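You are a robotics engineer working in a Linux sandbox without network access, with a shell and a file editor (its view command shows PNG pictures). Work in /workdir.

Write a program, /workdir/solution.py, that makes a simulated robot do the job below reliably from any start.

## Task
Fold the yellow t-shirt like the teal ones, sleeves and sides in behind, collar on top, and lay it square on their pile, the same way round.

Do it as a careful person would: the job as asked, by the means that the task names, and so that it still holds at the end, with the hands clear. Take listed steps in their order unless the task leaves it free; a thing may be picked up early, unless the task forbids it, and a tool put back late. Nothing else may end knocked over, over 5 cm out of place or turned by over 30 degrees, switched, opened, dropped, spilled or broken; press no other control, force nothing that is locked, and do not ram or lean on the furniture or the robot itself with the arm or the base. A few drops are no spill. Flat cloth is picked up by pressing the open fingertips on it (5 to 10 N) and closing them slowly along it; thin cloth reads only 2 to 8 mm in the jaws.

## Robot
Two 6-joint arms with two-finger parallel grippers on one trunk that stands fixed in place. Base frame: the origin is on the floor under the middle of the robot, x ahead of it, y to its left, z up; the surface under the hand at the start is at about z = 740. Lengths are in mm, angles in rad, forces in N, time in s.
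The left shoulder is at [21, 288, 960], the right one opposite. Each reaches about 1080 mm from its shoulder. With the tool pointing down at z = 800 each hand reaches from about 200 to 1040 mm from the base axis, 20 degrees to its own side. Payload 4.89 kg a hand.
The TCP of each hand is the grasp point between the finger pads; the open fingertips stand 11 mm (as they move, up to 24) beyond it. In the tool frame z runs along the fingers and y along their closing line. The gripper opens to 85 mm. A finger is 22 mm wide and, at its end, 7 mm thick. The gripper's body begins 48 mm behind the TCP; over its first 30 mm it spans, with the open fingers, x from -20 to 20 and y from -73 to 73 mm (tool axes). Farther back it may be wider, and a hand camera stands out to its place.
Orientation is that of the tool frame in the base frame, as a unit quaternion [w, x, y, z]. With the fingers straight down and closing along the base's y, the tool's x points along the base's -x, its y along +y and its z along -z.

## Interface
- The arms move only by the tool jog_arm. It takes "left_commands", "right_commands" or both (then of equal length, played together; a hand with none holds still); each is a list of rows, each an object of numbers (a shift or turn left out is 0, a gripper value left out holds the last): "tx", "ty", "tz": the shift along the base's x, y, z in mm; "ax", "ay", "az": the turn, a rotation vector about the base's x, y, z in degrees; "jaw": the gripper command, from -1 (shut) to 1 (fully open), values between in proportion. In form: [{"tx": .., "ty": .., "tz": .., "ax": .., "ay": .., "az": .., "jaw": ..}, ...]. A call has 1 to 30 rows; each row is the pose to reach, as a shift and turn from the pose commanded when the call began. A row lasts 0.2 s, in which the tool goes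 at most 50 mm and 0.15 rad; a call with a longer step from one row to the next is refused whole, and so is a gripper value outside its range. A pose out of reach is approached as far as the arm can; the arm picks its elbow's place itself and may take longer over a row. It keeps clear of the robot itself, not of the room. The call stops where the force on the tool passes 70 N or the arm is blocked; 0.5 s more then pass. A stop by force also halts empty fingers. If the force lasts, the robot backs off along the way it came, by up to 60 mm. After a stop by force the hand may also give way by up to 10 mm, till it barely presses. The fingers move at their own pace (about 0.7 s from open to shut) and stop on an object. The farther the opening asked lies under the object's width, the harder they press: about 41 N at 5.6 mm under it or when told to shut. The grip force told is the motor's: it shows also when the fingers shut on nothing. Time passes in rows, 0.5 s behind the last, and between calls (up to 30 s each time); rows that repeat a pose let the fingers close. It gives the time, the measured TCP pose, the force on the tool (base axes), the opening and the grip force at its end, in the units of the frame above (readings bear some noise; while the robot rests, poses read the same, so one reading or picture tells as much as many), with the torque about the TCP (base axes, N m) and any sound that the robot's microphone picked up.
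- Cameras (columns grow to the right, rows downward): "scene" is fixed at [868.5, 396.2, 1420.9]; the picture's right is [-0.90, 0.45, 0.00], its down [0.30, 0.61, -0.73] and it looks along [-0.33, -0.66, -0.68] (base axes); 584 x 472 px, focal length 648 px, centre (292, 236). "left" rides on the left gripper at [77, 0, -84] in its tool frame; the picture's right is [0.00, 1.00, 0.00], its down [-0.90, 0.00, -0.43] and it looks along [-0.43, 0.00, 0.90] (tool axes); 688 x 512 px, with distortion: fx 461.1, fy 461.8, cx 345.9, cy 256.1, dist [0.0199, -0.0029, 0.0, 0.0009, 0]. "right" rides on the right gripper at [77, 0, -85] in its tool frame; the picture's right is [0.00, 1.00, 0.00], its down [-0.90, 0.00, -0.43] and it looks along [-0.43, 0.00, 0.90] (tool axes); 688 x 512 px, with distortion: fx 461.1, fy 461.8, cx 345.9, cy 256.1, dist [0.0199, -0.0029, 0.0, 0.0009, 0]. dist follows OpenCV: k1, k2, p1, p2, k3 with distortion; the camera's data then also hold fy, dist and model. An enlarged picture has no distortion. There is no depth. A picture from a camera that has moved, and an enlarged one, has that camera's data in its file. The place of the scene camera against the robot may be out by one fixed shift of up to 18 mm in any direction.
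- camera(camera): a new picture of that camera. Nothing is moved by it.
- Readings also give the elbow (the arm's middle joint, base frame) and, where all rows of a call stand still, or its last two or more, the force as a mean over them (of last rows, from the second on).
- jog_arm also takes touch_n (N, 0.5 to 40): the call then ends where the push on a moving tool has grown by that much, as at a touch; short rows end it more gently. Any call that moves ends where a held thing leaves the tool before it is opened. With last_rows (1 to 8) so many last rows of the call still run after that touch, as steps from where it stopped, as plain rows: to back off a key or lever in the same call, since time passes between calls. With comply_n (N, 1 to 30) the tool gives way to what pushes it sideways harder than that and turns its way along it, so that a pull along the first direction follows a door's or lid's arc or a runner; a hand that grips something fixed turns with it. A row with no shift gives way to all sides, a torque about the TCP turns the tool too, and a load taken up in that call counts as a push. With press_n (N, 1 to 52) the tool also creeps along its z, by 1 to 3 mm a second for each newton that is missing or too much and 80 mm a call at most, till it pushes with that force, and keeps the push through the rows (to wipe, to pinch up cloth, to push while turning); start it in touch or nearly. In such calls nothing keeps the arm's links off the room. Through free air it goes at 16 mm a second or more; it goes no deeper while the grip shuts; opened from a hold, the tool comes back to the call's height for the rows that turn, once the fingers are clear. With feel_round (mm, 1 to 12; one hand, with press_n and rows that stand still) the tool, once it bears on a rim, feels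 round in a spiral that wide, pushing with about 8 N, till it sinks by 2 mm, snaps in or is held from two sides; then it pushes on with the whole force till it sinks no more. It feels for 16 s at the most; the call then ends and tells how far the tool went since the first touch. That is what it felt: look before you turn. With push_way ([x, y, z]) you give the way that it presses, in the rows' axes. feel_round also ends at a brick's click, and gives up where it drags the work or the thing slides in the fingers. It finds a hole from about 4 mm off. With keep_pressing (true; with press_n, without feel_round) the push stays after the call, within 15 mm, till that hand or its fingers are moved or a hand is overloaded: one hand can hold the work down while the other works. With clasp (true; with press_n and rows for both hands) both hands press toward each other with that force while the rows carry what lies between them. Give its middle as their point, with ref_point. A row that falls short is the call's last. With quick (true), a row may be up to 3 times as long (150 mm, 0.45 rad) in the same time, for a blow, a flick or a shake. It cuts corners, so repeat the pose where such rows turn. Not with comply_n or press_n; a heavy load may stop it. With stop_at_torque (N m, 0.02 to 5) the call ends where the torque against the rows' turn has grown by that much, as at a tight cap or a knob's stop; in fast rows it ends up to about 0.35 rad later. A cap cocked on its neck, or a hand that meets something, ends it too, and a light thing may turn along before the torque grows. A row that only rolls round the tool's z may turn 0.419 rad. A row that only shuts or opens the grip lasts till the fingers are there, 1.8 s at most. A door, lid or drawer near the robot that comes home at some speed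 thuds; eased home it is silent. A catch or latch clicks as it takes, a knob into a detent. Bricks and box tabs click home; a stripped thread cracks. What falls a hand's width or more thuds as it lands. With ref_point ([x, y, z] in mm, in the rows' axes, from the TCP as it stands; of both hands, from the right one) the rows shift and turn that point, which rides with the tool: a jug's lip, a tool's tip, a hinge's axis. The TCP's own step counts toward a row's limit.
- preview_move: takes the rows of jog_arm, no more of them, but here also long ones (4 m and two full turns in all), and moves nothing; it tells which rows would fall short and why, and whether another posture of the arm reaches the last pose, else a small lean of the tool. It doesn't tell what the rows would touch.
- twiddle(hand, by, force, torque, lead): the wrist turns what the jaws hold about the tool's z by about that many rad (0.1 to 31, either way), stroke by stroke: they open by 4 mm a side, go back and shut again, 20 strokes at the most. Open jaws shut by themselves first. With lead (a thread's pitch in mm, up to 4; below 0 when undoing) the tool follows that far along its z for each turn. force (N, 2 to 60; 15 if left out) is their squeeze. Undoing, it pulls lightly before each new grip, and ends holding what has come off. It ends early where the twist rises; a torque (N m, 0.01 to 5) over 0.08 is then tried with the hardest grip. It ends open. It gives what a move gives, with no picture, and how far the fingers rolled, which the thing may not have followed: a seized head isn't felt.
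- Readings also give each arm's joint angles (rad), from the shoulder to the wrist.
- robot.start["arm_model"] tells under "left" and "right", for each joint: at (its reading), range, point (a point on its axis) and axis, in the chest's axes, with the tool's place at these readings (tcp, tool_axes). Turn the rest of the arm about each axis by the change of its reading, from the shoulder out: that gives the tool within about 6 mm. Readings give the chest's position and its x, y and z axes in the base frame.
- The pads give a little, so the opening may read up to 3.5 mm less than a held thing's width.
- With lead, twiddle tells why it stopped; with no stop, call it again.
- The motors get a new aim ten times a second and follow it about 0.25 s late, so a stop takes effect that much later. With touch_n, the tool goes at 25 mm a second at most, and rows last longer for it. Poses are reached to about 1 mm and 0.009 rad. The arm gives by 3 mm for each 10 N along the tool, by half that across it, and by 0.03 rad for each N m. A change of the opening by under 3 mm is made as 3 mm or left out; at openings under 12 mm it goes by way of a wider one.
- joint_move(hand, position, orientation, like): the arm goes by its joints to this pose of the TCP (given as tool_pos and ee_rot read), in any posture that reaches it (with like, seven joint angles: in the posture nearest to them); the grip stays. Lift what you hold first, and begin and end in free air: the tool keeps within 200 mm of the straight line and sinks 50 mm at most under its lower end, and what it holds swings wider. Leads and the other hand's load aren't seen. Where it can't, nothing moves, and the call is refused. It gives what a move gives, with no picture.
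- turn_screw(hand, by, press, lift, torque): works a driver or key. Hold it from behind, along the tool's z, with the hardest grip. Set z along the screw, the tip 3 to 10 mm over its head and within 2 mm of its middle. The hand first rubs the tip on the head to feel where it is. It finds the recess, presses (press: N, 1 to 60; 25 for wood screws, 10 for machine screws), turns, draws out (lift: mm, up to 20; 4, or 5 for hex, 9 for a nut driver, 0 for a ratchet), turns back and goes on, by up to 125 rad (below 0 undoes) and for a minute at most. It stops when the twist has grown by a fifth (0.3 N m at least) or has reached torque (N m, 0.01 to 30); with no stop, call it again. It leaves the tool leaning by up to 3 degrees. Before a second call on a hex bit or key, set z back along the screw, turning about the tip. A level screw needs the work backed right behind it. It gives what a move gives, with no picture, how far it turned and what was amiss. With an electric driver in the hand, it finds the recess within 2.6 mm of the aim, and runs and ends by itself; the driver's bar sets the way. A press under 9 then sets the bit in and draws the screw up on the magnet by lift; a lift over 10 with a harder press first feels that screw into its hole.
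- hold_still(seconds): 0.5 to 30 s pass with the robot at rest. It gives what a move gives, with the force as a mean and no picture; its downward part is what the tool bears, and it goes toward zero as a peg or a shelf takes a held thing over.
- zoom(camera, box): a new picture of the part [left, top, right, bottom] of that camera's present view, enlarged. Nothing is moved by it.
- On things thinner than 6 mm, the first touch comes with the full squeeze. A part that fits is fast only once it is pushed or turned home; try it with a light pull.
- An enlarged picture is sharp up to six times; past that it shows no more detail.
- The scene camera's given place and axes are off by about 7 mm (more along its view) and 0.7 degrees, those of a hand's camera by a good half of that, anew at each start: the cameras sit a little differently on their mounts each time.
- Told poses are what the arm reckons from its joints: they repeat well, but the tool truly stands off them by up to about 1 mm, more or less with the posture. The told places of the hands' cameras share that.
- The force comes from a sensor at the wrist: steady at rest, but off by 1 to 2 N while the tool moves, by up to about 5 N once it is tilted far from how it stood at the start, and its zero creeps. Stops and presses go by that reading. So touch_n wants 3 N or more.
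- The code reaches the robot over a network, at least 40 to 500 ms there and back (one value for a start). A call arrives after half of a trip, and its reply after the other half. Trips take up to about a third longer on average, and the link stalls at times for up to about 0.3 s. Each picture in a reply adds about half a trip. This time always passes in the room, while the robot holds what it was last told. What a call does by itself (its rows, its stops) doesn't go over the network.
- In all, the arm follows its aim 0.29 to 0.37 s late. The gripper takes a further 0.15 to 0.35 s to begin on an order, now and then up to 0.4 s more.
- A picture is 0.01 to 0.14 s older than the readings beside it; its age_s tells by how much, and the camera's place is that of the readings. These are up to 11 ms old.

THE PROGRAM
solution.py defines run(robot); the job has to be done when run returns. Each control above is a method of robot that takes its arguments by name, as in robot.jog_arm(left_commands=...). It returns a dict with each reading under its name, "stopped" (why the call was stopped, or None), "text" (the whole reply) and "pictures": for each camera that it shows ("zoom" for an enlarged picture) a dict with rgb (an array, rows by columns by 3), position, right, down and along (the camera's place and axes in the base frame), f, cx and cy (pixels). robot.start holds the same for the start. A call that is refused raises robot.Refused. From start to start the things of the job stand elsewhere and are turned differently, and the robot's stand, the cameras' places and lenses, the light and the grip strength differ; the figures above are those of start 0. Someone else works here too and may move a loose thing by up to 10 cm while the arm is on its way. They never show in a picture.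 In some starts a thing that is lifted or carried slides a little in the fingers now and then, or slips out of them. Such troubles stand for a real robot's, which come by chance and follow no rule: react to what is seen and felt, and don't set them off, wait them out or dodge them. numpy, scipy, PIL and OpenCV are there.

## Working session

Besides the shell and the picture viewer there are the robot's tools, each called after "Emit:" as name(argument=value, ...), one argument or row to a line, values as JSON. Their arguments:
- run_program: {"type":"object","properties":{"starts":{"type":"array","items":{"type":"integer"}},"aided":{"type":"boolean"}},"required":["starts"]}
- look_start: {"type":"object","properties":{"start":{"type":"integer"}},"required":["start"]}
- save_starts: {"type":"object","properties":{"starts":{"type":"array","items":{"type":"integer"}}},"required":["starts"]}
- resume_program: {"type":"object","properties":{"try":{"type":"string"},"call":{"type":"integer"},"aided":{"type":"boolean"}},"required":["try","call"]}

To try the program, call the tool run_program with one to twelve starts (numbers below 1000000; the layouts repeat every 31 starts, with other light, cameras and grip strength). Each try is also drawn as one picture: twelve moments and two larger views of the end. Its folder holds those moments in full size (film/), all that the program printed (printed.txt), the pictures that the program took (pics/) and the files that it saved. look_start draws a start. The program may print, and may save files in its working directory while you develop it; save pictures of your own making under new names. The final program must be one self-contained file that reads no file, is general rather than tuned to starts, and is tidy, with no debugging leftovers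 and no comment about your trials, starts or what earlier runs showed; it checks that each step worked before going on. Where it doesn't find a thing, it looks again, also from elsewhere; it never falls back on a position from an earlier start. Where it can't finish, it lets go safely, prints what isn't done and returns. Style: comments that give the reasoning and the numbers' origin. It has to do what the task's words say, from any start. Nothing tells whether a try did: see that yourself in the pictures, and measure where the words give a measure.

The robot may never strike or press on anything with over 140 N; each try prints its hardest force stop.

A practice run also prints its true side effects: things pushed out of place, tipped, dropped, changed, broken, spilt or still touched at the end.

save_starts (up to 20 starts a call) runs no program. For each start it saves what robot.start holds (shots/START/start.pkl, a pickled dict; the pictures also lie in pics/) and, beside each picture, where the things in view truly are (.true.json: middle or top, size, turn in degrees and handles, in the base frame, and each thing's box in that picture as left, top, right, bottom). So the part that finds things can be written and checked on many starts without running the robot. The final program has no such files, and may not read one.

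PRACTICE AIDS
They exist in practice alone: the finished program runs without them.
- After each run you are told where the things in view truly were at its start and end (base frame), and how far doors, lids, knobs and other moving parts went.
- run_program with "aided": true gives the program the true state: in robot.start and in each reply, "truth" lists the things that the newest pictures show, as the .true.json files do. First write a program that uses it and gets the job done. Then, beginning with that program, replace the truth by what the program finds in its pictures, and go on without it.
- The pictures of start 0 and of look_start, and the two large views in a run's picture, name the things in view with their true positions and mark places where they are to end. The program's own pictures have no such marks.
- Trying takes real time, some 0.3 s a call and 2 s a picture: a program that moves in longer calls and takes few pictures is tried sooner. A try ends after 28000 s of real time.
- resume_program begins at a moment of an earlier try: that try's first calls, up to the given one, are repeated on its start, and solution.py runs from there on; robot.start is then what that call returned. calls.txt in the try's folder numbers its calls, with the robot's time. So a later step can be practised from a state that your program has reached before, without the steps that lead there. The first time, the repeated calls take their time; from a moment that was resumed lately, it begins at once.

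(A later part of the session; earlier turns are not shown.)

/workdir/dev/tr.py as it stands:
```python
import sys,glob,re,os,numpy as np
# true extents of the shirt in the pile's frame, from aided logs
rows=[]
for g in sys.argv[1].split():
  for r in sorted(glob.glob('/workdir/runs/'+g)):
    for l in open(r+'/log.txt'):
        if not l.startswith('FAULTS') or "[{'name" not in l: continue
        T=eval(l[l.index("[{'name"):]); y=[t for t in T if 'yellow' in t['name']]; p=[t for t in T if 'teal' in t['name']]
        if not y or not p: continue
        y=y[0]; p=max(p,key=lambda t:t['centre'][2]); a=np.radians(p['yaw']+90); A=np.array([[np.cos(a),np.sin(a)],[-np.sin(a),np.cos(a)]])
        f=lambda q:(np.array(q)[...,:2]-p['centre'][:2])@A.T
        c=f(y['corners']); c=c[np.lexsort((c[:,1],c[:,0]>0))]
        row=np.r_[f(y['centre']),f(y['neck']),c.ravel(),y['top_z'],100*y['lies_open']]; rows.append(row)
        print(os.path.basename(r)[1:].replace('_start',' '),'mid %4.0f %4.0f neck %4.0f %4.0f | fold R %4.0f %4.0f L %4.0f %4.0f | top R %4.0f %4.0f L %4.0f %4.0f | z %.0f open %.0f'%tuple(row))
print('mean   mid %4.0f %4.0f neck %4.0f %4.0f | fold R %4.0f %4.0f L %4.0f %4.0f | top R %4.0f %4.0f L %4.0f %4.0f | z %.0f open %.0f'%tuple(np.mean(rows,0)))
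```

Emit:
run_program(
  starts=[429,408,415,431,405,409,418,430,423,412,403,427],
  aided=true,
)

```text
start 429: the program ran to its end; ended at 927 s after 323 calls; force stops 0; side effects: none; picture: runs/030_start429/film.png
truly, at the start (base frame, mm): yellow t-shirt middle [811.0, 177.0, 772.0], its own corners (two of the hem, then the upper outer ends) [[866.0, 234.0, 741.0], [818.0, 179.0, 741.0], [708.0, 215.0, 741.0], [904.0, 158.0, 741.0]], the middle of its top edge [734.0, 136.0, 745.0], 20% lying open; folded teal t-shirt middle [537.0, 125.0, 771.0], turned -57.0 degrees; folded teal t-shirt middle [544.0, 125.0, 750.0], turned -59.0 degrees
truly, at the end (base frame, mm): yellow t-shirt middle [781.0, -101.0, 747.0], its own corners (two of the hem, then the upper outer ends) [[792.0, 138.0, 751.0], [923.0, 42.0, 757.0], [835.0, -214.0, 759.0], [540.0, -105.0, 745.0]], the middle of its top edge [721.0, -293.0, 742.0], 73% lying open; folded teal t-shirt middle [533.0, 119.0, 771.0], turned -62.0 degrees; folded teal t-shirt middle [544.0, 125.0, 750.0], turned -59.0 degrees
Setback: a pinch took too little cloth
Folding it anew: test
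Setback: a move fell short: out of reach
Setback: a move fell short: out of reach
Not done: the shirt is not on the pile

start 408: the program ran to its end; ended at 787 s after 255 calls; force stops 0; side effects: none; picture: runs/030_start408/film.png
truly, at the start (base frame, mm): yellow t-shirt middle [772.0, -112.0, 772.0], its own corners (two of the hem, then the upper outer ends) [[849.0, -92.0, 741.0], [779.0, -115.0, 741.0], [704.0, -26.0, 741.0], [841.0, -177.0, 741.0]], the middle of its top edge [685.0, -107.0, 745.0], 21% lying open; folded teal t-shirt middle [399.0, 3.0, 771.0], turned -87.0 degrees; folded teal t-shirt middle [408.0, 6.0, 750.0], turned -88.0 degrees
truly, at the end (base frame, mm): yellow t-shirt middle [386.0, 11.0, 799.0], its own corners (two of the hem, then the upper outer ends) [[481.0, 27.0, 789.0], [478.0, -4.0, 791.0], [408.0, 48.0, 821.0], [428.0, 53.0, 803.0]], the middle of its top edge [501.0, 9.0, 783.0], 25% lying open; folded teal t-shirt middle [399.0, 3.0, 771.0], turned -87.0 degrees; folded teal t-shirt middle [408.0, 6.0, 750.0], turned -88.0 degrees
Folding it anew: test
The shirt lies folded on the pile.

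start 415: the program ran to its end; ended at 996 s after 300 calls; force stops 0; side effects: none; picture: runs/030_start415/film.png
truly, at the start (base frame, mm): yellow t-shirt middle [634.0, -207.0, 772.0], its own corners (two of the hem, then the upper outer ends) [[711.0, -224.0, 741.0], [639.0, -212.0, 741.0], [613.0, -99.0, 741.0], [666.0, -296.0, 741.0]], the middle of its top edge [559.0, -163.0, 745.0], 21% lying open; folded teal t-shirt middle [410.0, -3.0, 771.0], turned -64.0 degrees; folded teal t-shirt middle [415.0, -4.0, 750.0], turned -65.0 degrees
truly, at the end (base frame, mm): yellow t-shirt middle [564.0, -273.0, 749.0], its own corners (two of the hem, then the upper outer ends) [[658.0, -174.0, 754.0], [708.0, -155.0, 772.0], [473.0, -326.0, 758.0], [459.0, -350.0, 751.0]], the middle of its top edge [442.0, -421.0, 742.0], 48% lying open; folded teal t-shirt middle [410.0, -3.0, 771.0], turned -64.0 degrees; folded teal t-shirt middle [415.0, -4.0, 750.0], turned -65.0 degrees
Folding it anew: test
Not done: the shirt is not on the pile

start 431: the program ran to its end; ended at 856 s after 304 calls; force stops 0; side effects: none; picture: runs/030_start431/film.png
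truly, at the start (base frame, mm): yellow t-shirt middle [714.0, -161.0, 772.0], its own corners (two of the hem, then the upper outer ends) [[792.0, -146.0, 741.0], [721.0, -163.0, 741.0], [652.0, -69.0, 741.0], [779.0, -230.0, 741.0]], the middle of its top edge [628.0, -149.0, 745.0], 20% lying open; folded teal t-shirt middle [477.0, 38.0, 771.0], turned -101.0 degrees; folded teal t-shirt middle [483.0, 32.0, 750.0], turned -102.0 degrees
truly, at the end (base frame, mm): yellow t-shirt middle [535.0, -366.0, 745.0], its own corners (two of the hem, then the upper outer ends) [[745.0, -210.0, 742.0], [448.0, -127.0, 742.0], [348.0, -370.0, 746.0], [628.0, -499.0, 741.0]], the middle of its top edge [477.0, -552.0, 742.0], 87% lying open; folded teal t-shirt middle [478.0, 37.0, 771.0], turned -101.0 degrees; folded teal t-shirt middle [483.0, 32.0, 750.0], turned -102.0 degrees
Folding it anew: test
Folding it anew: something sticks out; its collar is not in the middle
Not done: the shirt is not on the pile

start 405: the program ran to its end; ended at 851 s after 290 calls; force stops 0; side effects: none; picture: runs/030_start405/film.png
truly, at the start (base frame, mm): yellow t-shirt middle [746.0, -134.0, 772.0], its own corners (two of the hem, then the upper outer ends) [[824.0, -122.0, 741.0], [753.0, -137.0, 741.0], [687.0, -41.0, 741.0], [808.0, -206.0, 741.0]], the middle of its top edge [660.0, -120.0, 745.0], 20% lying open; folded teal t-shirt middle [383.0, 160.0, 771.0], turned -89.0 degrees; folded teal t-shirt middle [390.0, 161.0, 750.0], turned -90.0 degrees
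truly, at the end (base frame, mm): yellow t-shirt middle [363.0, 165.0, 799.0], its own corners (two of the hem, then the upper outer ends) [[456.0, 202.0, 807.0], [441.0, 122.0, 798.0], [370.0, 123.0, 802.0], [376.0, 214.0, 791.0]], the middle of its top edge [464.0, 173.0, 786.0], 24% lying open; folded teal t-shirt middle [383.0, 160.0, 771.0], turned -89.0 degrees
Folding it anew: test
The shirt lies folded on the pile.

start 409: the program ran to its end; ended at 638 s after 231 calls; force stops 0; side effects: none; picture: runs/030_start409/film.png
truly, at the start (base frame, mm): yellow t-shirt middle [713.0, 274.0, 772.0], its own corners (two of the hem, then the upper outer ends) [[792.0, 265.0, 741.0], [719.0, 270.0, 741.0], [682.0, 380.0, 741.0], [754.0, 189.0, 741.0]], the middle of its top edge [635.0, 311.0, 745.0], 21% lying open; folded teal t-shirt middle [397.0, 519.0, 771.0], turned -76.0 degrees; folded teal t-shirt middle [404.0, 527.0, 750.0], turned -77.0 degrees
truly, at the end (base frame, mm): yellow t-shirt middle [381.0, 518.0, 796.0], its own corners (two of the hem, then the upper outer ends) [[446.0, 589.0, 796.0], [464.0, 507.0, 804.0], [387.0, 554.0, 800.0], [427.0, 509.0, 792.0]], the middle of its top edge [491.0, 540.0, 783.0], 27% lying open; folded teal t-shirt middle [396.0, 519.0, 771.0], turned -76.0 degrees; folded teal t-shirt middle [404.0, 527.0, 750.0], turned -77.0 degrees
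Folding it anew: test
The shirt lies folded on the pile.

start 418: the program ran to its end; ended at 600 s after 228 calls; force stops 0; side effects: none; picture: runs/030_start418/film.png
truly, at the start (base frame, mm): yellow t-shirt middle [782.0, 288.0, 772.0], its own corners (two of the hem, then the upper outer ends) [[862.0, 287.0, 741.0], [789.0, 284.0, 741.0], [740.0, 390.0, 741.0], [831.0, 207.0, 741.0]], the middle of its top edge [700.0, 317.0, 745.0], 21% lying open; folded teal t-shirt middle [515.0, 460.0, 771.0], turned -80.0 degrees
truly, at the end (base frame, mm): yellow t-shirt middle [503.0, 464.0, 796.0], its own corners (two of the hem, then the upper outer ends) [[586.0, 531.0, 792.0], [608.0, 458.0, 793.0], [506.0, 437.0, 790.0], [546.0, 550.0, 802.0]], the middle of its top edge [612.0, 472.0, 784.0], 26% lying open; folded teal t-shirt middle [515.0, 460.0, 771.0], turned -80.0 degrees
Folding it anew: test
The shirt lies folded on the pile.

start 430: the program ran to its end; ended at 781 s after 271 calls; force stops 1, the hardest at 70 N; side effects: none; picture: runs/030_start430/film.png
truly, at the start (base frame, mm): yellow t-shirt middle [713.0, 157.0, 772.0], its own corners (two of the hem, then the upper outer ends) [[792.0, 151.0, 741.0], [719.0, 153.0, 741.0], [676.0, 261.0, 741.0], [757.0, 74.0, 741.0]], the middle of its top edge [633.0, 190.0, 745.0], 21% lying open; folded teal t-shirt middle [373.0, 345.0, 771.0], turned -84.0 degrees; folded teal t-shirt middle [382.0, 351.0, 750.0], turned -85.0 degrees
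truly, at the end (base frame, mm): yellow t-shirt middle [724.0, 267.0, 745.0], its own corners (two of the hem, then the upper outer ends) [[945.0, 412.0, 750.0], [944.0, 109.0, 741.0], [654.0, 102.0, 741.0], [619.0, 465.0, 742.0]], the middle of its top edge [527.0, 270.0, 742.0], 91% lying open
Setback: the arms have no room for the next step
Setback: the arms have no room for the next step
Setback: a move fell short: out of reach
Folding it anew: test
Setback: a move fell short: stopped in row 30 (left hand): the arm was blocked (hand on something outside); the commanded pose is now the measured one
Setback: a move fell short: stopped in row 19 (left hand): the force on the tool passed its limit at 70 N (the readings are from after the stop); the commanded pose is now the measured one
Not done: the shirt is not on the pile

start 423: the program ran to its end; ended at 892 s after 299 calls; force stops 0; side effects: none; picture: runs/030_start423/film.png
truly, at the start (base frame, mm): yellow t-shirt middle [646.0, -56.0, 772.0], its own corners (two of the hem, then the upper outer ends) [[720.0, -84.0, 741.0], [650.0, -62.0, 741.0], [640.0, 54.0, 741.0], [665.0, -149.0, 741.0]], the middle of its top edge [578.0, -2.0, 745.0], 20% lying open; folded teal t-shirt middle [398.0, 193.0, 771.0], turned -82.0 degrees; folded teal t-shirt middle [406.0, 200.0, 750.0], turned -83.0 degrees
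truly, at the end (base frame, mm): yellow t-shirt middle [550.0, -194.0, 749.0], its own corners (two of the hem, then the upper outer ends) [[768.0, -241.0, 775.0], [737.0, -301.0, 756.0], [453.0, -213.0, 767.0], [486.0, -126.0, 767.0]], the middle of its top edge [365.0, -127.0, 742.0], 48% lying open
Folding it anew: test
Not done: the shirt is not on the pile

start 412: the program ran to its end; ended at 591 s after 229 calls; force stops 0; side effects: none; picture: runs/030_start412/film.png
truly, at the start (base frame, mm): yellow t-shirt middle [761.0, -54.0, 772.0], its own corners (two of the hem, then the upper outer ends) [[840.0, -67.0, 741.0], [767.0, -59.0, 741.0], [733.0, 52.0, 741.0], [799.0, -141.0, 741.0]], the middle of its top edge [684.0, -15.0, 745.0], 21% lying open; folded teal t-shirt middle [482.0, 176.0, 771.0], turned -63.0 degrees; folded teal t-shirt middle [487.0, 175.0, 750.0], turned -64.0 degrees
truly, at the end (base frame, mm): yellow t-shirt middle [481.0, 182.0, 797.0], its own corners (two of the hem, then the upper outer ends) [[536.0, 253.0, 792.0], [584.0, 176.0, 790.0], [516.0, 155.0, 792.0], [455.0, 216.0, 798.0]], the middle of its top edge [578.0, 243.0, 779.0], 27% lying open; folded teal t-shirt middle [482.0, 176.0, 771.0], turned -63.0 degrees; folded teal t-shirt middle [487.0, 175.0, 750.0], turned -64.0 degrees
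Folding it anew: test
The shirt lies folded on the pile.

start 403: the program ran to its end; ended at 584 s after 233 calls; force stops 0; side effects: none; picture: runs/030_start403/film.png
truly, at the start (base frame, mm): yellow t-shirt middle [828.0, -99.0, 772.0], its own corners (two of the hem, then the upper outer ends) [[907.0, -106.0, 741.0], [834.0, -104.0, 741.0], [792.0, 5.0, 741.0], [872.0, -183.0, 741.0]], the middle of its top edge [748.0, -65.0, 745.0], 21% lying open; folded teal t-shirt middle [633.0, 206.0, 771.0], turned -97.0 degrees
truly, at the end (base frame, mm): yellow t-shirt middle [632.0, 206.0, 795.0], its own corners (two of the hem, then the upper outer ends) [[743.0, 260.0, 791.0], [694.0, 170.0, 803.0], [676.0, 165.0, 791.0], [672.0, 209.0, 787.0]], the middle of its top edge [743.0, 196.0, 783.0], 27% lying open; folded teal t-shirt middle [633.0, 206.0, 771.0], turned -97.0 degrees
Folding it anew: test
The shirt lies folded on the pile.

start 427: the program ran to its end; ended at 638 s after 229 calls; force stops 0; side effects: none; picture: runs/030_start427/film.png
truly, at the start (base frame, mm): yellow t-shirt middle [810.0, 124.0, 772.0], its own corners (two of the hem, then the upper outer ends) [[883.0, 155.0, 741.0], [818.0, 123.0, 741.0], [731.0, 201.0, 741.0], [888.0, 70.0, 741.0]], the middle of its top edge [724.0, 118.0, 745.0], 20% lying open; folded teal t-shirt middle [459.0, 345.0, 771.0], turned -77.0 degrees; folded teal t-shirt middle [467.0, 354.0, 750.0], turned -78.0 degrees
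truly, at the end (base frame, mm): yellow t-shirt middle [451.0, 344.0, 797.0], its own corners (two of the hem, then the upper outer ends) [[528.0, 439.0, 791.0], [554.0, 330.0, 788.0], [474.0, 296.0, 797.0], [427.0, 366.0, 787.0]], the middle of its top edge [560.0, 361.0, 783.0], 27% lying open; folded teal t-shirt middle [467.0, 354.0, 750.0], turned -78.0 degrees
Folding it anew: test
The shirt lies folded on the pile.
```

```bash
cd /workdir; cat src/a_head.py src/e_job.py
```

```text
"""Fold the yellow t-shirt and lay it square on the teal pile.

1. Survey the table: the free top, the pile and the shirt.
2. Open the heap: hang it by two far ends, stretch it and lay it down, till the hem shows.
3. Hang it by the hem corners and lay it flat, face down, collar toward the robot.
4. Turn each side in by its cuff and hem corner, then turn the hem up to the shoulders.
5. Lift the packet by that fold and lay it on the pile, which turns it face up.

Every step is chosen from a new picture, so one that failed is repeated or leads back to an
earlier one. Lengths are in mm and angles in degrees, in the base frame.
"""
import collections
import contextlib
import itertools

import cv2
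import numpy as np
from scipy import ndimage
from scipy.spatial.transform import Rotation

HANDS = ("left", "right")
UP = np.array([0.0, 0.0, 1.0])
TABLE = 740.0       # the table top, as given; pinches feel for it by force
TIP = 24.0          # the shut fingertips stand this far beyond the TCP
TRAVEL = 900.0      # fingertip height that clears a heap (110 mm)
LOW_TRAVEL = 815.0  # and one that still clears the pile

# The shirt, measured lying flat.
LENGTH, WIDTH = 425.0, 312.0
INSET = 18.0  # a pinch this far in from an edge has cloth under both fingers
HEM_SPAN, HEM_DROP = WIDTH - 2 * INSET, LENGTH - INSET  # between hem pinches, and hanging below them
CUFF_SPAN, CUFF_DROP = 445.0, 295.0                     # the same for pinches at the cuffs
FOLD_INSET, PACKET_DROP = 13.0, 213.0                   # the same for the folded shirt, pinched at its fold

# The pile: two folded shirts of 21 mm each. From above, its outline is that of the upper one's
# rounded sides, halfway up that shirt.
PILE_TOP, PILE_EDGE = TABLE + 42, TABLE + 30
P = {}  # DEV


def note(*a):  # DEV
    import re  # DEV
    with open("log.txt", "a") as f:  # DEV
        print(re.sub(r"np.float\d+|(?<=\.\d\d)\d+", "", " ".join(map(str, a)).replace("\n", "")), file=f)  # DEV


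class Setback(Exception):
    """A step did not come off; the shirt has to be looked at anew."""


def unit(angle):
    return np.array([np.cos(np.radians(angle)), np.sin(np.radians(angle))])


def bearing(vector):
    return float(np.degrees(np.arctan2(vector[1], vector[0])))


def wrap(angle):
    return (angle + 180.0) % 360.0 - 180.0


def norm(vector):
    return np.linalg.norm(vector, axis=-1)


def left_of(vector):
    return np.array([-vector[1], vector[0]])


def at(point, z):
    return np.array([point[0], point[1], z], float)


# ---------------------------------------------------------------- the job

class Job:
    STEPS = 60  # seven do the job; the rest are for doing things again
    ROUNDS = 3  # of hanging the shirt one way, before another way is tried

    def __init__(self, robot):
        self.robot, self.space = robot, Space()
        self.arms = Arms(robot, self.space)
        self.planner = None
        self.skews = {}       # how far each hand's camera is out, to the right and down in its picture
        self.spot = None      # where the shirt is to be looked for
        self.folding = None   # its frame, once it has lain flat
        self.line = None      # the station where it was last let go, while it is being opened
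        self.laid = None      # the point where its hem was last let go, while it is being spread
        self.rounds = self.lays = self.folds = self.misses = 0  # how often each has come up in a row

    @property
    def pile(self):
        return self.space.pile

    # ------------------------------------------------------------ looking

    def shot(self, hand):
        picture = dict(self.robot.camera(camera=hand)["pictures"][hand])
        picture["position"] = picture["position"] - self.skews.get(hand, np.zeros(2)) @ [picture["right"], picture["down"]]
        return View(picture)

    def viewpoint(self, point, yaw=None, height=580.0, hands=HANDS, rolls=(0,)):
        """The hand that shows a point from most nearly above, the other arm parked, and its pose for each
        roll about the line of sight."""
        options = []
        for hand in hands:
            yaws = [arm_bearing(hand, point)] if yaw is None else [near_yaw(hand, point, yaw + turn) for turn in (0, -20, 20)]
            poses, costs = [], []
            for (k, heading), rise, slant in itertools.product(enumerate(yaws), (0, -40, -80), range(-8, 41, 6)):
                camera = at(point - (height + rise) * np.tan(np.radians(slant)) * unit(heading), TABLE + height + rise)
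                for roll in rolls:
                    # The camera sits 77 mm to the side of the fingers and 108 mm behind their tips,
                    # and looks 25.5 degrees across them. The point is put 5 degrees over the
                    # picture's middle, away from the fingers.
                    pose = np.r_[0, 0, 0, heading + roll, slant * unit(heading) + (5 - 25.5) * unit(heading + roll)]
                    pose[:3] = camera - rotation(pose).apply([77, 0, -108])
                    poses.append(pose)
                costs.append(abs(slant) - 0.15 * rise + 6 * (k > 0) + norm(point - BASE[hand][:2]) / 100)
            poses = np.array(poses)
            room = self.space.pair(*(poses if h == hand else PARK[h][None] for h in HANDS)).reshape(len(costs), -1)
            costs = np.array(costs) + 5 * np.maximum(10 - room.min(1), 0)
            options.append((costs.min(), hand, poses.reshape(len(costs), -1, 6)[costs.argmin()]))
        return cheapest(options)[1:]

    def look_from(self, hand, pose):
        self.arms.travel({hand: pose}, opening=85)
        return self.shot(hand)

    def look(self, point, yaw=None, height=580.0):
        hand, (pose,) = self.viewpoint(point, yaw, height)
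        return self.look_from(hand, pose)

    def align_camera(self, hand):
        """A camera sits a little off its told place and axes, which shifts all that it shows by up to 10 mm. Turned
        half round on the spot, it shifts the shirt as far the other way. A third picture shows that the shirt stayed put."""
        _, poses = self.viewpoint(self.spot, hands=[hand], rolls=(-90, 90, -90))
        shirts = [self.look_from(hand, pose).shirt() for pose in poses]
        if all(shirts):
            first, turned, again = (shirt.centre for shirt in shirts)
            self.spot, picture = again, shirts[0].view.picture
            note("align", hand, first - again, (first - turned) / 2, [s.whole for s in shirts], poses[0].round())  # DEV
            if all(shirt.whole for shirt in shirts) and norm(first - again) < 3 and norm(first - turned) < 35:
                self.skews[hand] = np.array([picture["right"], picture["down"]]) @ at(first - turned, 0) / 2

    def survey(self):
        """Map the table from four pairs of places, which together show all that is in reach."""
        views = []
        for x, y in ((420, 380), (760, 420), (720, 160), (400, 160)):
            self.arms.travel({hand: self.viewpoint(np.array([x, SIDE[hand] * y]), 0, hands=[hand])[1][0]
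                              for hand in HANDS}, opening=85)
            views += [self.shot(hand) for hand in HANDS]
        piles = [outline for outline in (view.pile() for view in views) if outline]
        shirts = [outline for outline in (view.shirt() for view in views) if outline]
        if not shirts or not (piles or self.pile):
            raise Setback("the yellow shirt or the teal pile is not in view")
        if piles and not (self.pile and self.ground(shirts[0].centre, 100) > TABLE):
            self.space.pile = Pile(max(piles, key=lambda outline: (outline.whole, outline.area)))
        self.spot = max(shirts, key=lambda outline: (outline.whole, outline.area)).centre
        for hand in HANDS * 2:
            if hand not in self.skews:
                self.align_camera(hand)
        self.planner = Planner(self.space, TableMap(views))

    def find_pile(self):
        """Measure the pile from close above; again, if it is not where it was."""
        for _ in range(3):
            outline = self.look(self.pile.centre, height=500).pile()
            if outline is None:
                break
            before, self.space.pile = self.pile, Pile(outline)
            note("pile", self.pile.centre, self.pile.frame.heading, self.pile.length, self.pile.width)  # DEV
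            if norm(self.pile.centre - before.centre) < 40:
                return
        self.planner = None
        raise Setback("the pile is not where it was")

    def ground(self, point, margin=15):
        return PILE_TOP if self.pile.covers(point, margin) else TABLE

    def off_pile(self, point, shirt):
        """The point, moved toward the shirt's middle if the open fingers would come down on the pile's edge."""
        inward = (shirt.centre - point) / norm(shirt.centre - point)
        return next((near for near in point + np.outer(range(0, 41, 4), inward) if not self.pile.covers(near, 34)), point)

    def find_shirt(self):
        """The shirt's outline. While it is being folded, the picture is lined up with it."""
        for _ in range(2):
            if self.ground(self.spot) > TABLE:
                view = self.look(self.spot, height=480)
                shirt = view.shirt(PILE_TOP + 12)
            else:
                view = self.look(self.spot, self.folding and self.folding.heading + 180)
                shirt = view.shirt()
            if shirt is None or self.planner.table.outdated(view):
                self.planner = None
                raise Setback("the table is not as it was")
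            moved, self.spot = norm(shirt.centre - self.spot), shirt.centre
            if moved < (90 if shirt.whole else 30):
                break
        note("shirt", shirt.centre.round(), round(shirt.area), shirt.whole)  # DEV
        return shirt

    # ------------------------------------------------------------ handling cloth

    def pinch(self, plan, gap=30.0, least=1.3, slide=None):
        """Press the open fingertips on the cloth where a plan begins, slide them along the table if asked, and
        close them. A grip under 1.3 mm is one layer, which does not bear the shirt. After a miss they press
        harder and, from above, take a wider bite."""
        note("plan", round(plan.cost), round(plan.room), {h: [np.round(p[k]).astype(int).tolist() for k in (0, -1)] for h, p in plan.paths.items()})  # DEV
        misses, self.misses = self.misses, self.misses + 1
        if plan.room < LEAST_ROOM:
            raise Setback("the arms have no room for the next step")
        if slide is None:
            gap, shifts = min(gap + 9 * misses, 66), np.zeros((2, 3))
        else:
            shifts = np.outer([0, 0, 0.5, 1, 1], at(slide, 0))
        self.arms.travel({hand: path[0] + 45 * LIFT for hand, path in plan.paths.items()}, opening=gap)
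        self.arms.follow({hand: [path[0] + 7 * LIFT] for hand, path in plan.paths.items()}, step=25, touch_n=10)
        rows = [jog_row(shift, opening=gap) for shift in shifts] + [jog_row(shifts[-1], opening=rest) for rest in (gap / 2, 0)]
        self.arms.jog(press_n=10 if misses else 7, push_way=[0, 0, -1], **{hand + "_commands": rows for hand in plan.paths})
        if not all(least < self.arms.width(hand) < 15 for hand in plan.paths):
            raise Setback("a pinch took too little cloth")
        self.misses = 0

    def release(self, hands):
        """Open just enough to free the cloth without pushing it about."""
        self.arms.set_jaws({hand: min(self.arms.width(hand) + 20, 85) for hand in hands})
        self.arms.withdraw(hands)

    def carry(self, paths, step, first=1):
        """Follow paths with the pinched cloth and let go at their end. Tells whether the grips held."""
        self.arms.follow({hand: path[first:] for hand, path in paths.items()}, step)
        held = all(map(self.arms.holds, paths))
        self.release(paths)
        note("held", held)  # DEV
        return held

    def let_go(self):
        """Lower what the hands still hold, and free them."""
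        poses = {hand: self.arms.pose(hand) for hand in HANDS if self.arms.width(hand) < 15}
        if poses:
            with contextlib.suppress(Setback, self.robot.Refused):
                self.arms.follow({hand: [pose - max(pose[2] - LOW_TRAVEL, 0) * LIFT] for hand, pose in poses.items()}, step=25)
            with contextlib.suppress(Setback, self.robot.Refused):
                self.release(poses)

    def stretch(self):
        """Draw the hands apart till the cloth is taut (4 N), and give their station, eased off a little."""
        def present():
            left, right = (self.arms.pose(hand) for hand in HANDS)
            return between(left[:2], right[:2], left[2])

        line, span = present()[3:5]
        steps = np.arange(1, max(3, 1 + int((CUFF_SPAN + 100 - span) / 30)))
        self.arms.jog(touch_n=4, **{hand + "_commands": [
            jog_row(at(SIDE[hand] * 15 * k * unit(line), 0)) for k in steps] for hand in HANDS})
        note("stretch", span, present()[4])  # DEV
        return present() - [0, 0, 0, 0, 32, 0]

    # ------------------------------------------------------------ from a heap to a flat shirt

    def fetch(self, shirt, end=None):
        """Lift the shirt clear with one hand, by an end or else by its middle, and trail it out over the bench."""
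        point = shirt.centre if end is None else end
        note("FETCH", point, end is None)  # DEV
        if end is None and self.ground(point) > TABLE:
            point = point + 50 * self.pile.frame.axes[0]
        if end is None and shirt.depth(point) < 15:
            point = shirt.grip_near(shirt.points[norm(shirt.points - point).argmin()])
        plan = self.planner.fetch(point, self.ground(point, 34) + 5)
        if end is not None and (plan.room < LEAST_ROOM or self.misses > 4):
            return self.fetch(shirt)
        self.pinch(plan, gap=48 if end is None else 36)
        self.spot, self.laid = self.planner.benches[0][1].point(LENGTH / 2, 0), None
        # Hung by a hem corner or a cuff, the far end is the opposite one. Hung by its middle, it has to be
        # hung once more for that.
        (*_, before, last), = plan.paths.values()
        self.line, self.rounds = station(last, TABLE, bearing(last - before) + 90, 0), self.ROUNDS * (end is None)
        self.carry(plan.paths, 45)

    def far_ends(self, shirt):
        """The two points farthest apart. If the shirt has just been hung, what hung lowest then is a cuff or
        a hem corner: that is taken, with the point farthest from it."""
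        apart = norm(shirt.points[:, None] - shirt.points)
        if self.line is None:
            first = apart.max(1).argmax()
        else:
            first = np.abs((shirt.points - self.line[:2]) @ unit(self.line[3] + 90)).argmax()
        return shirt.points[[first, apart[first].argmax()]]

    def open_by_ends(self, shirt, ends):
        """Hang the shirt by two ends and lay it out. The cuffs are the pair that best leaves the hem open; a hem
        corner and the opposite cuff lead to them in the next round. If the rounds lead nowhere, it is fetched."""
        grips = [self.off_pile(shirt.grip_near(end, 28 + 8 * min(self.misses, 3)), shirt) for end in ends]
        note("OPEN", grips)  # DEV
        pinches = [pinch for pinch in (between(*grips), between(*grips[::-1])) if abs(pinch[3] - 90) < 115]
        if pinches[0][4] < 140 or max(map(self.ground, grips)) > TABLE:
            return self.fetch(shirt)
        if self.misses > 2 or self.rounds >= self.ROUNDS:
            return self.fetch(shirt, grips[self.misses % 2])
        plan, end, way = min((self.planner.swap(pinch, CUFF_SPAN, CUFF_DROP, False) for pinch in pinches),
                             key=lambda option: option[0].cost)
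        if plan.room < LEAST_ROOM:
            return self.fetch(shirt, grips[0])
        self.pinch(plan)
        self.spot, self.line, self.laid = end[:2] - 150 * unit(way), None, None
        self.rounds += 1
        # The stretch is a plain shift, so it is made with a lean that has room at both of its ends.
        lifts = [{hand: path[1:3] + [np.r_[path[k][:4], path[lean][4:]] for k in (2, 3)]
                  for hand, path in plan.paths.items()} for lean in (3, 2)]
        lift = max(lifts, key=lambda paths: min(self.space.along(paths), 10))
        self.arms.follow({hand: path[:-1] for hand, path in lift.items()})
        paths = {hand: path[3:] for hand, path in plan.paths.items()}
        if all(map(self.arms.holds, HANDS)):
            raised = self.stretch()
            end[4] = min(raised[4], CUFF_SPAN + 25)
            paths = self.planner.carry([raised] + lay_from(raised, CUFF_DROP, end, way), begin=self.arms.poses()).paths
            if P.get("dropopen"): self.arms.set_jaws({P.pop("dropopen"): 40})  # DEV
        if self.carry(paths, 45):
            self.line = end

    def spread(self, shirt, hem, first, second):
        """Hang the shirt by its hem and lay it on the bench. For it to land face down, the right hand needs
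        the corner left of the heading if it lies face down now, else the other. Where the arms would
        have to cross for that, it is first laid where they need not."""
        inset = INSET + 4 * self.misses
        grips = [self.off_pile(corner + inset * (hem.axes[0] + side * hem.axes[1]), shirt)
                 for corner, side in ((first, -1), (second, 1))]
        if not face_up(shirt, hem):
            grips.reverse()
        pinch = between(*grips)
        # The hem gives, and lies smoother for a light pull.
        span = pinch[4] + max(WIDTH + 6 - norm(second - first), 0)
        note("SPREAD", pinch.round(), "face up", face_up(shirt, hem))  # DEV
        plan, end, way = self.planner.benching(pinch, span)
        if plan.room < LEAST_ROOM or abs(pinch[3] - 90) > 125:
            note("swap", plan.room)  # DEV
            plan, end, way = self.planner.swap(between(*grips[::-1]), span, HEM_DROP, True)
        if plan.room < LEAST_ROOM or self.misses > 2:
            return self.open_by_ends(shirt, self.far_ends(shirt))
        self.pinch(plan)
        self.spot, self.line = end[:2] - (LENGTH / 2 - INSET) * unit(way), None
        self.lays += 1
        if P.get("drophem"):  # DEV
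            self.arms.follow({h: p[1:4] for h, p in plan.paths.items()}); self.arms.set_jaws({P.pop("drophem"): 40}); return self.carry(plan.paths, 45, 4)  # DEV
        self.laid = end[:2] if self.carry(plan.paths, 45) else None

    # ------------------------------------------------------------ from a flat shirt to the pile

    def turn_over(self, moves, way, height, slack, gap=30.0):
        plan = self.planner.fold(moves, way, height, slack)
        self.pinch(plan, gap)
        self.carry(plan.paths, 30)

    def side_moves(self, shirt, side):
        """The moves that turn in what is still out of one side: its hem corner, its cuff or both."""
        frame, moves = self.folding, []

        def move(point, half):
            return side_move(frame, side, *frame.local(self.off_pile(point, shirt)) * [1, side], half)

        # The folded shirt spreads by 5 to 10 mm when it is lifted, so the strip is made that much narrower than the pile.
        half = 91
        hem, _ = frame.ends(shirt, side * 110, 20)
        corner = frame.edge(shirt, side, max(hem, 0) + 35, 10)[0]
        if corner > half + 25:
            moves.append(move(frame.point(max(hem, 0) + 24, side * (corner - 16 - 3 * self.misses)), half - 2))
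        tip = sleeve_tip(shirt, frame, side)
        if side * frame.local(tip)[1] > half + 25:
            # The pinch and the bend take up about 10 mm of the sleeve's length.
            moves.append(move(shirt.grip_near(tip, 42 + 6 * self.misses), half + 5))
        return moves

    def halve(self, strip):
        """Turn the hem up so that the fold comes 228 mm below the collar's top, the length of the
        teal shirts. The pinch and the bend take up 12 mm."""
        frame = self.folding
        landing = 2 * (frame.ends(strip)[1] - 228) - 12
        moves = []
        for side in (1, -1):
            across = side * (frame.edge(strip, side, frame.ends(strip)[0] + 35)[0] - 22)
            along = frame.ends(strip, across, 8)[0] + INSET + 3 * self.misses
            moves.append((frame.point(along, across), frame.point(landing - along, across)))
        self.turn_over(moves, frame.heading + 180, 26, 30, gap=36)

    def stack(self, packet):
        frame = self.folding
        fold = np.array([frame.ends(packet, across, 10)[0] for across in (65, -65)])
        self.find_pile()
        # The innermost layers turn 10 mm inside the fold's rim, so the fingers slide in that much deeper; more after a miss.
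        slide = 11 + 5 * min(self.misses, 2)
        plan = self.planner.stacking(Frame(frame.point(fold.mean(), 0), frame.heading), frame.widths(packet, fold.mean() + 30)[0], slide)
        # Both lower fingers have to come down 9 mm beside the fold, also where it lies askew. Its eight
        # layers read 6.5 mm or more; with fewer, the sides would swing open.
        self.pinch(plan, 2 * (FOLD_INSET + 9) + min(np.ptp(fold), 15), max(6.4 - self.misses, 2), slide * frame.axes[0])
        self.spot, self.folding = self.pile.centre, None
        # In one go and briskly: while it hangs, the sides slowly swing open.
        self.carry(plan.paths, [49] * 2 + [70] * 3 + [49] * 6)

    def fold(self, shirt):
        """Do the fold that the outline calls for. Tells whether it called for one."""
        frame = self.folding
        begin, top = frame.ends(shirt)
        self.folds += 1
        if self.folds > 9 or not top - begin > 150:
            return False
        whole = top - begin > LENGTH - 50
        # A hem corner that is bunched ends up inside, so the strip is judged from above it.
        along = np.linspace(begin + (100 if whole else 25), top - 65, 13)
        note("FOLD", np.round([begin, top]), [frame.edge(shirt, side, along).round().tolist() for side in (1, -1)])  # DEV
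        for side in (1, -1):
            moves = self.side_moves(shirt, side) if whole else []
            if moves:
                self.turn_over(moves, frame.heading + 90 * side, 20, 60)
                return True
        # Both sides are in. Only a strip or packet near the pile's size can end up neat.
        if not np.all(np.abs(frame.widths(shirt, along) - 175) < 30):
            return False
        self.folding = frame.centred(shirt, along)
        if whole:
            self.halve(shirt)
        elif abs(top - begin - 222) < 35:
            self.stack(shirt)
        else:
            return False
        return True

    # ------------------------------------------------------------ the whole

    def advance(self, shirt):
        """Do the step that the shirt's present state calls for."""
        if self.folding and self.fold(shirt):
            return
        hem = self.folding is None and find_hem(shirt, self.laid)
        # The cameras' scale is good to about 2 %, so a shirt that will not lie any wider is taken as it is.
        body = hem and not face_up(shirt, hem[0]) and body_frame(shirt, hem[0], min(4 + 5 * self.lays, 24))
        self.folding = None
        if body and self.planner.claim_bench(body):
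            note("frame", body.origin, body.heading)  # DEV
            self.folding, self.laid = body, None
            self.rounds = self.lays = self.folds = 0
            self.fold(shirt)
        elif not hem:
            self.open_by_ends(shirt, self.far_ends(shirt))
        elif self.lays % (self.ROUNDS + 1) < self.ROUNDS:
            self.spread(shirt, *hem)
        else:
            # A hem that is rolled up or held off its side seams stays so; hanging by the cuffs shakes that out.
            self.lays, self.rounds = self.lays + 1, 0
            self.open_by_ends(shirt, [sleeve_tip(shirt, hem[0], side) for side in (1, -1)])

    def run(self):
        """Work till the shirt lies neatly on the pile, and give what is not done."""
        for left in range(self.STEPS, -1, -1):
            undone = ["the shirt is not on the pile"]
            if self.STEPS - left >= P.get("steps", 99): break  # DEV
            try:
                if self.planner is None:
                    self.survey()
                shirt = self.find_shirt()
                if self.ground(shirt.centre) > TABLE:
                    undone = self.pile.faults(shirt, spare=0.15 if left > self.STEPS * 2 / 3 else 0)
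                    note("FAULTS", undone, self.robot.camera(camera="scene").get("truth"))  # DEV
                    if P.pop("redo", 0): undone = ["test"]  # DEV
                    elif P.get("once"): break  # DEV
                    # Taking it off again is only worth it with enough steps left to fold it anew.
                    if not undone or left < self.STEPS / 3:
                        break
                    print("Folding it anew:", "; ".join(undone))
                    self.fetch(shirt)
                elif left:
                    self.advance(shirt)
            except (Setback, self.robot.Refused) as setback:
                print("Setback:", setback)
                note("SETBACK", setback)  # DEV
                self.let_go()
            except ValueError:
                print("Setback: the shirt's outline cannot be measured")
                import traceback; note(traceback.format_exc().replace("\n", " | "))  # DEV
                self.folding, self.misses = None, self.misses + 1
                self.let_go()
        return undone
```

```bash
cd /workdir; cat dev/sum.py; python dev/sum.py "runs/030_*" | cut -c1-260
```

```text
import glob,re,numpy as np,os,sys
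for g in sys.argv[1].split():
 for r in sorted(glob.glob('/workdir/runs/'+g)):
    L=open(r+'/log.txt').read().split('\n'); out=[]; top=400
    for l in L:
        k=l.split(' ')[0]
        if k=='OPEN': out.append('O')
        if k=='FETCH': out.append('FETCH')
        if k=='SPREAD': out.append('S^' if 'True' in l else 'Sv')
        if k=='swap': out.append('swap')
        if k=='preview': out.append('p')
        if k=='stretch': out.append('%.0f'%float(l.split()[2]))
        if l=='held False': out.append('SLIP')
        if k=='SETBACK': out.append('<'+l[8:34]+'>')
        if k=='Traceback': out.append(l[-300:])
        if k=='FAULTS': out.append(re.sub(r"its |the pile's|'",'',l[7:].split(']')[0])+']')
        if k=='FOLD':
            m=re.match(r'FOLD \[ *([-\d.]+) +([-\d.]+) *\] (.*)',l); b,t=float(m[1]),float(m[2]); e=np.array(eval(m[3].replace('nan','np.nan')))
            if t-b>370:
                if e.max(1).min()>140: out.append(f'\n      flat {b:.0f}..{t:.0f}')
                elif e.max()>140: out.append(f'one {e[0,1]:.0f},{e[0,-3]:.0f}/{e[1,1]:.0f}')
                else: out.append(f'strip {b:.0f}..{t:.0f} {e[0,1]:.0f},{e[0,-3]:.0f}/{e[1,1]:.0f},{e[1,-3]:.0f}')
                top=t
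            else: out.append(f'pack fold@{top-b:.0f} len {t-b:.0f} w{e.sum(0).mean():.0f}')
        if k=='RESULT':
            m=re.match(r'RESULT \[ *([-\d.]+) +([-\d.]+) *\] (\[\[.*?\]\])',l); e=np.array(eval(m[3])); b,t=float(m[1]),float(m[2])
            out.append(f'=> {b:.0f}..{t:.0f} len {t-b:.0f} w {e.sum(0)[1]:.0f}-{e.sum(0).max():.0f} mid {(e[0]-e[1])[1]/2:.0f},{(e[0]-e[1])[-2]/2:.0f} col '+re.search(r'collar (\S+)',l)[1])
    print(os.path.basename(r)[1:].replace('_start',' '),*out)
```

```bash
cd /workdir; python dev/sum.py "030_*" | cut -c1-330; python dev/tr.py "030_*"
```

```text
30 403 O 519 S^ 
      flat -10..412 one 85,84/153 strip -41..403 78,80/90,95 pack fold@230 len 221 w181 => 1..237 len 236 w 175-202 mid -2,-4 col -26.0 [collar is not in the middle] FETCH O FETCH O 528 O 492 Sv 
      flat -9..423 one 88,85/155 strip -30..419 81,82/93,86 pack fold@233 len 222 w181 => 4..231 len 227 w 171-187 mid -2,3 col 4.0 []
30 405 O 543 SLIP O 487 O 507 SLIP O FETCH O 506 Sv 
      flat -8..409 one 88,88/151 strip -25..404 85,87/90,84 pack fold@220 len 212 w174 => -7..214 len 221 w 177-179 mid -2,2 col 8.0 [] FETCH O FETCH O 520 O 458 Sv 
      flat -9..404 one 87,88/151 strip -33..399 80,83/82,81 pack fold@220 len 211 w166 => -9..214 len 223 w 169-183 mid -2,8 col 10.0 []
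30 408 O 516 S^ 
      flat -7..417 one 82,89/149 strip -37..407 80,85/92,94 pack fold@226 len 217 w185 => 2..227 len 225 w 179-200 mid 4,2 col 2.0 [] FETCH O FETCH O 529 SLIP O 542 O 508 Sv S^ 
      flat -13..400 one 82,91/155 strip -27..389 80,85/85,86 pack fold@219 len 214 w172 => -0..224 len 224 w 171-183 mid 4,6 col 0.0 []
30 409 O 516 S^ 
      flat -7..407 one 92,91/149 strip -32..401 85,84/94,94 pack fold@225 len 216 w184 => -11..219 len 230 w 180-186 mid -4,0 col -4.0 [] FETCH O FETCH O 527 O 475 S^ 
      flat -4..440 one 88,89/155 strip -17..433 82,89/94,92 pack fold@231 len 219 w184 => -7..221 len 228 w 179-188 mid 0,4 col -8.0 []
30 412 O 512 S^ 
      flat -6..427 one 89,84/148 strip -16..420 82,80/96,92 pack fold@217 len 211 w189 => -6..223 len 229 w 189-199 mid -2,-2 col -2.0 [] FETCH O FETCH O 524 O 493 Sv 
      flat -2..412 one 87,86/149 strip -18..407 79,83/82,83 pack fold@224 len 216 w167 => 5..243 len 238 w 175-189 mid 2,4 col 22.0 []
30 415 O 516 S^ 
      flat -7..415 one 94,92/148 strip -30..407 89,87/92,94 pack fold@227 len 219 w186 => -2..220 len 222 w 177-194 mid 0,1 col 16.0 [] FETCH O FETCH O 529 O 501 Sv S^ 
      flat -19..391 one 90,95/152 strip -24..386 89,92/99,103 pack fold@232 len 224 w203 O 327 SLIP O 410 Sv swap S^ 
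      flat -16..397 one 86,88/154
30 418 O 516 S^ 
      flat -4..407 one 91,91/149 strip -20..402 86,86/96,95 pack fold@227 len 217 w186 => -5..225 len 230 w 183-189 mid 0,8 col 16.0 [] FETCH O FETCH O 503 O 488 Sv 
      flat -5..422 one 89,85/148 strip -27..415 80,78/90,92 pack fold@225 len 216 w170 => -2..217 len 219 w 169-184 mid 2,8 col -14.0 []
30 423 O 510 S^ 
      flat -10..399 one 92,89/151 strip -25..394 88,87/87,96 pack fold@225 len 212 w184 => -5..222 len 227 w 190-203 mid 2,6 col -4.0 [] FETCH O FETCH O 344 O 324 O 539 O FETCH O 519 O 498 Sv S^ swap S^ O 512 Sv 
      flat -2..417 one 92,88/149
30 427 O 526 S^ 
      flat -9..412 one 91,89/150 strip -35..403 86,86/88,93 pack fold@228 len 218 w185 => -2..230 len 232 w 181-186 mid -4,-2 col 0.0 [] FETCH O FETCH O 503 O 485 Sv 
      flat -1..421 one 94,93/146 strip -20..419 89,91/87,86 pack fold@229 len 217 w186 => 1..224 len 223 w 181-192 mid -2,3 col -8.0 []
30 429 O 470 S^ 
      flat -5..410 one 87,91/153 strip -21..402 80,86/89,90 pack fold@233 len 225 w175 <a pinch took too little cl> pack fold@237 len 228 w176 => 7..236 len 229 w 177-195 mid 4,12 col 0.0 [] FETCH O FETCH O 511 O 495 Sv swap Sv Sv O 438 Sv p <a move fell short: out of > p O 463 Sv swap Sv p p p p p p p p p p p p p p p p p p p p 
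      flat -16..418
30 430 O 515 S^ 
      flat -6..406 one 99,93/152 strip -24..401 91,94/74,63 <the arms have no room for > strip -25..398 83,75/82,79 <the arms have no room for > strip -26..398 82,75/82,79 <a move fell short: out of > strip -25..398 83,75/81,79 pack fold@220 len 227 w171 => -8..211 len 219 w 168-192 mid 6,12 col 48.0 [something sticks out, colla
30 431 O 514 S^ 
      flat -4..417 one 82,93/153 strip -26..410 77,90/95,95 pack fold@230 len 221 w186 => -4..231 len 235 w 188-188 mid -2,2 col 8.0 [] FETCH O FETCH O 486 O 522 Sv S^ 
      flat -3..402 one 80,88/143 strip -9..394 77,90/101,97 pack fold@225 len 218 w189 => -3..233 len 236 w 191-213 mid 6,6 col 36.0 [something sticks out, collar is not in the middle] FETCH O FETCH O 461 O 451 Sv
30 403 mid   -4   -2 neck  115  -26 | fold R -103  -85 L  -94   84 | top R   97 -101 L   80  103 | z 818 open 28
30 403 mid   -1   -0 neck  110    3 | fold R  -98  -87 L  -95   82 | top R  118  -75 L  104   83 | z 817 open 27
30 405 mid  -20    0 neck   80    5 | fold R -105  -87 L -108   85 | top R   94  -73 L   78   85 | z 822 open 24
30 405 mid  -20    5 neck   81   12 | fold R -106  -80 L -112   75 | top R   83  -72 L   79   98 | z 821 open 24
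30 408 mid   -7    2 neck  107   -1 | fold R  -98  -81 L  -98   88 | top R   86  -93 L   90  103 | z 820 open 28
30 408 mid  -13    9 neck  102    1 | fold R -105  -80 L -103   83 | top R   99  -76 L   90   89 | z 828 open 25
30 409 mid  -24   -0 neck  100   -3 | fold R -108  -91 L -112   84 | top R   91  -80 L   84   83 | z 820 open 27
30 409 mid  -15    3 neck   97   -3 | fold R -105  -85 L -109   85 | top R   88  -82 L   91   96 | z 821 open 27
30 412 mid  -17   -1 neck   97   -3 | fold R -108  -93 L -106   88 | top R   88  -80 L   77   91 | z 822 open 28
30 412 mid    2    6 neck  116   16 | fold R  -89  -82 L  -97   85 | top R  129  -56 L  105   92 | z 821 open 27
30 415 mid   -8    2 neck  105    7 | fold R -104  -86 L -101   84 | top R   85  -91 L   92   94 | z 824 open 27
30 418 mid  -15    5 neck  104   12 | fold R -107  -92 L -110   92 | top R  101  -65 L   84  100 | z 821 open 28
30 418 mid  -11    6 neck   98   -5 | fold R -102  -85 L -105   80 | top R   97  -75 L   93   89 | z 815 open 26
30 423 mid  -13    4 neck  103   -6 | fold R -105  -93 L -107   88 | top R   96  -82 L   80   98 | z 822 open 28
30 427 mid   -9   -1 neck  108   -5 | fold R -102  -91 L  -96   89 | top R  104  -80 L   94   84 | z 819 open 27
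30 427 mid   -8   -0 neck  102   -8 | fold R  -97  -95 L -102   83 | top R  103  -85 L   81   96 | z 818 open 27
30 429 mid    2    8 neck  115   -4 | fold R  -82  -84 L  -86   86 | top R  113  -81 L  103  101 | z 825 open 26
30 430 mid  -16   11 neck   90   45 | fold R  -99  -72 L -109   80 | top R   95  -76 L   91  100 | z 824 open 25
30 431 mid  -11   -2 neck  109    5 | fold R -109  -89 L  -97   88 | top R   94  -90 L  100   82 | z 820 open 27
30 431 mid  -13   10 neck  103   23 | fold R -104  -83 L -103   95 | top R   99  -81 L   93   76 | z 824 open 29
mean   mid  -11    3 neck  102    3 | fold R -102  -86 L -102   85 | top R   98  -80 L   89   92 | z 821 open 27
```

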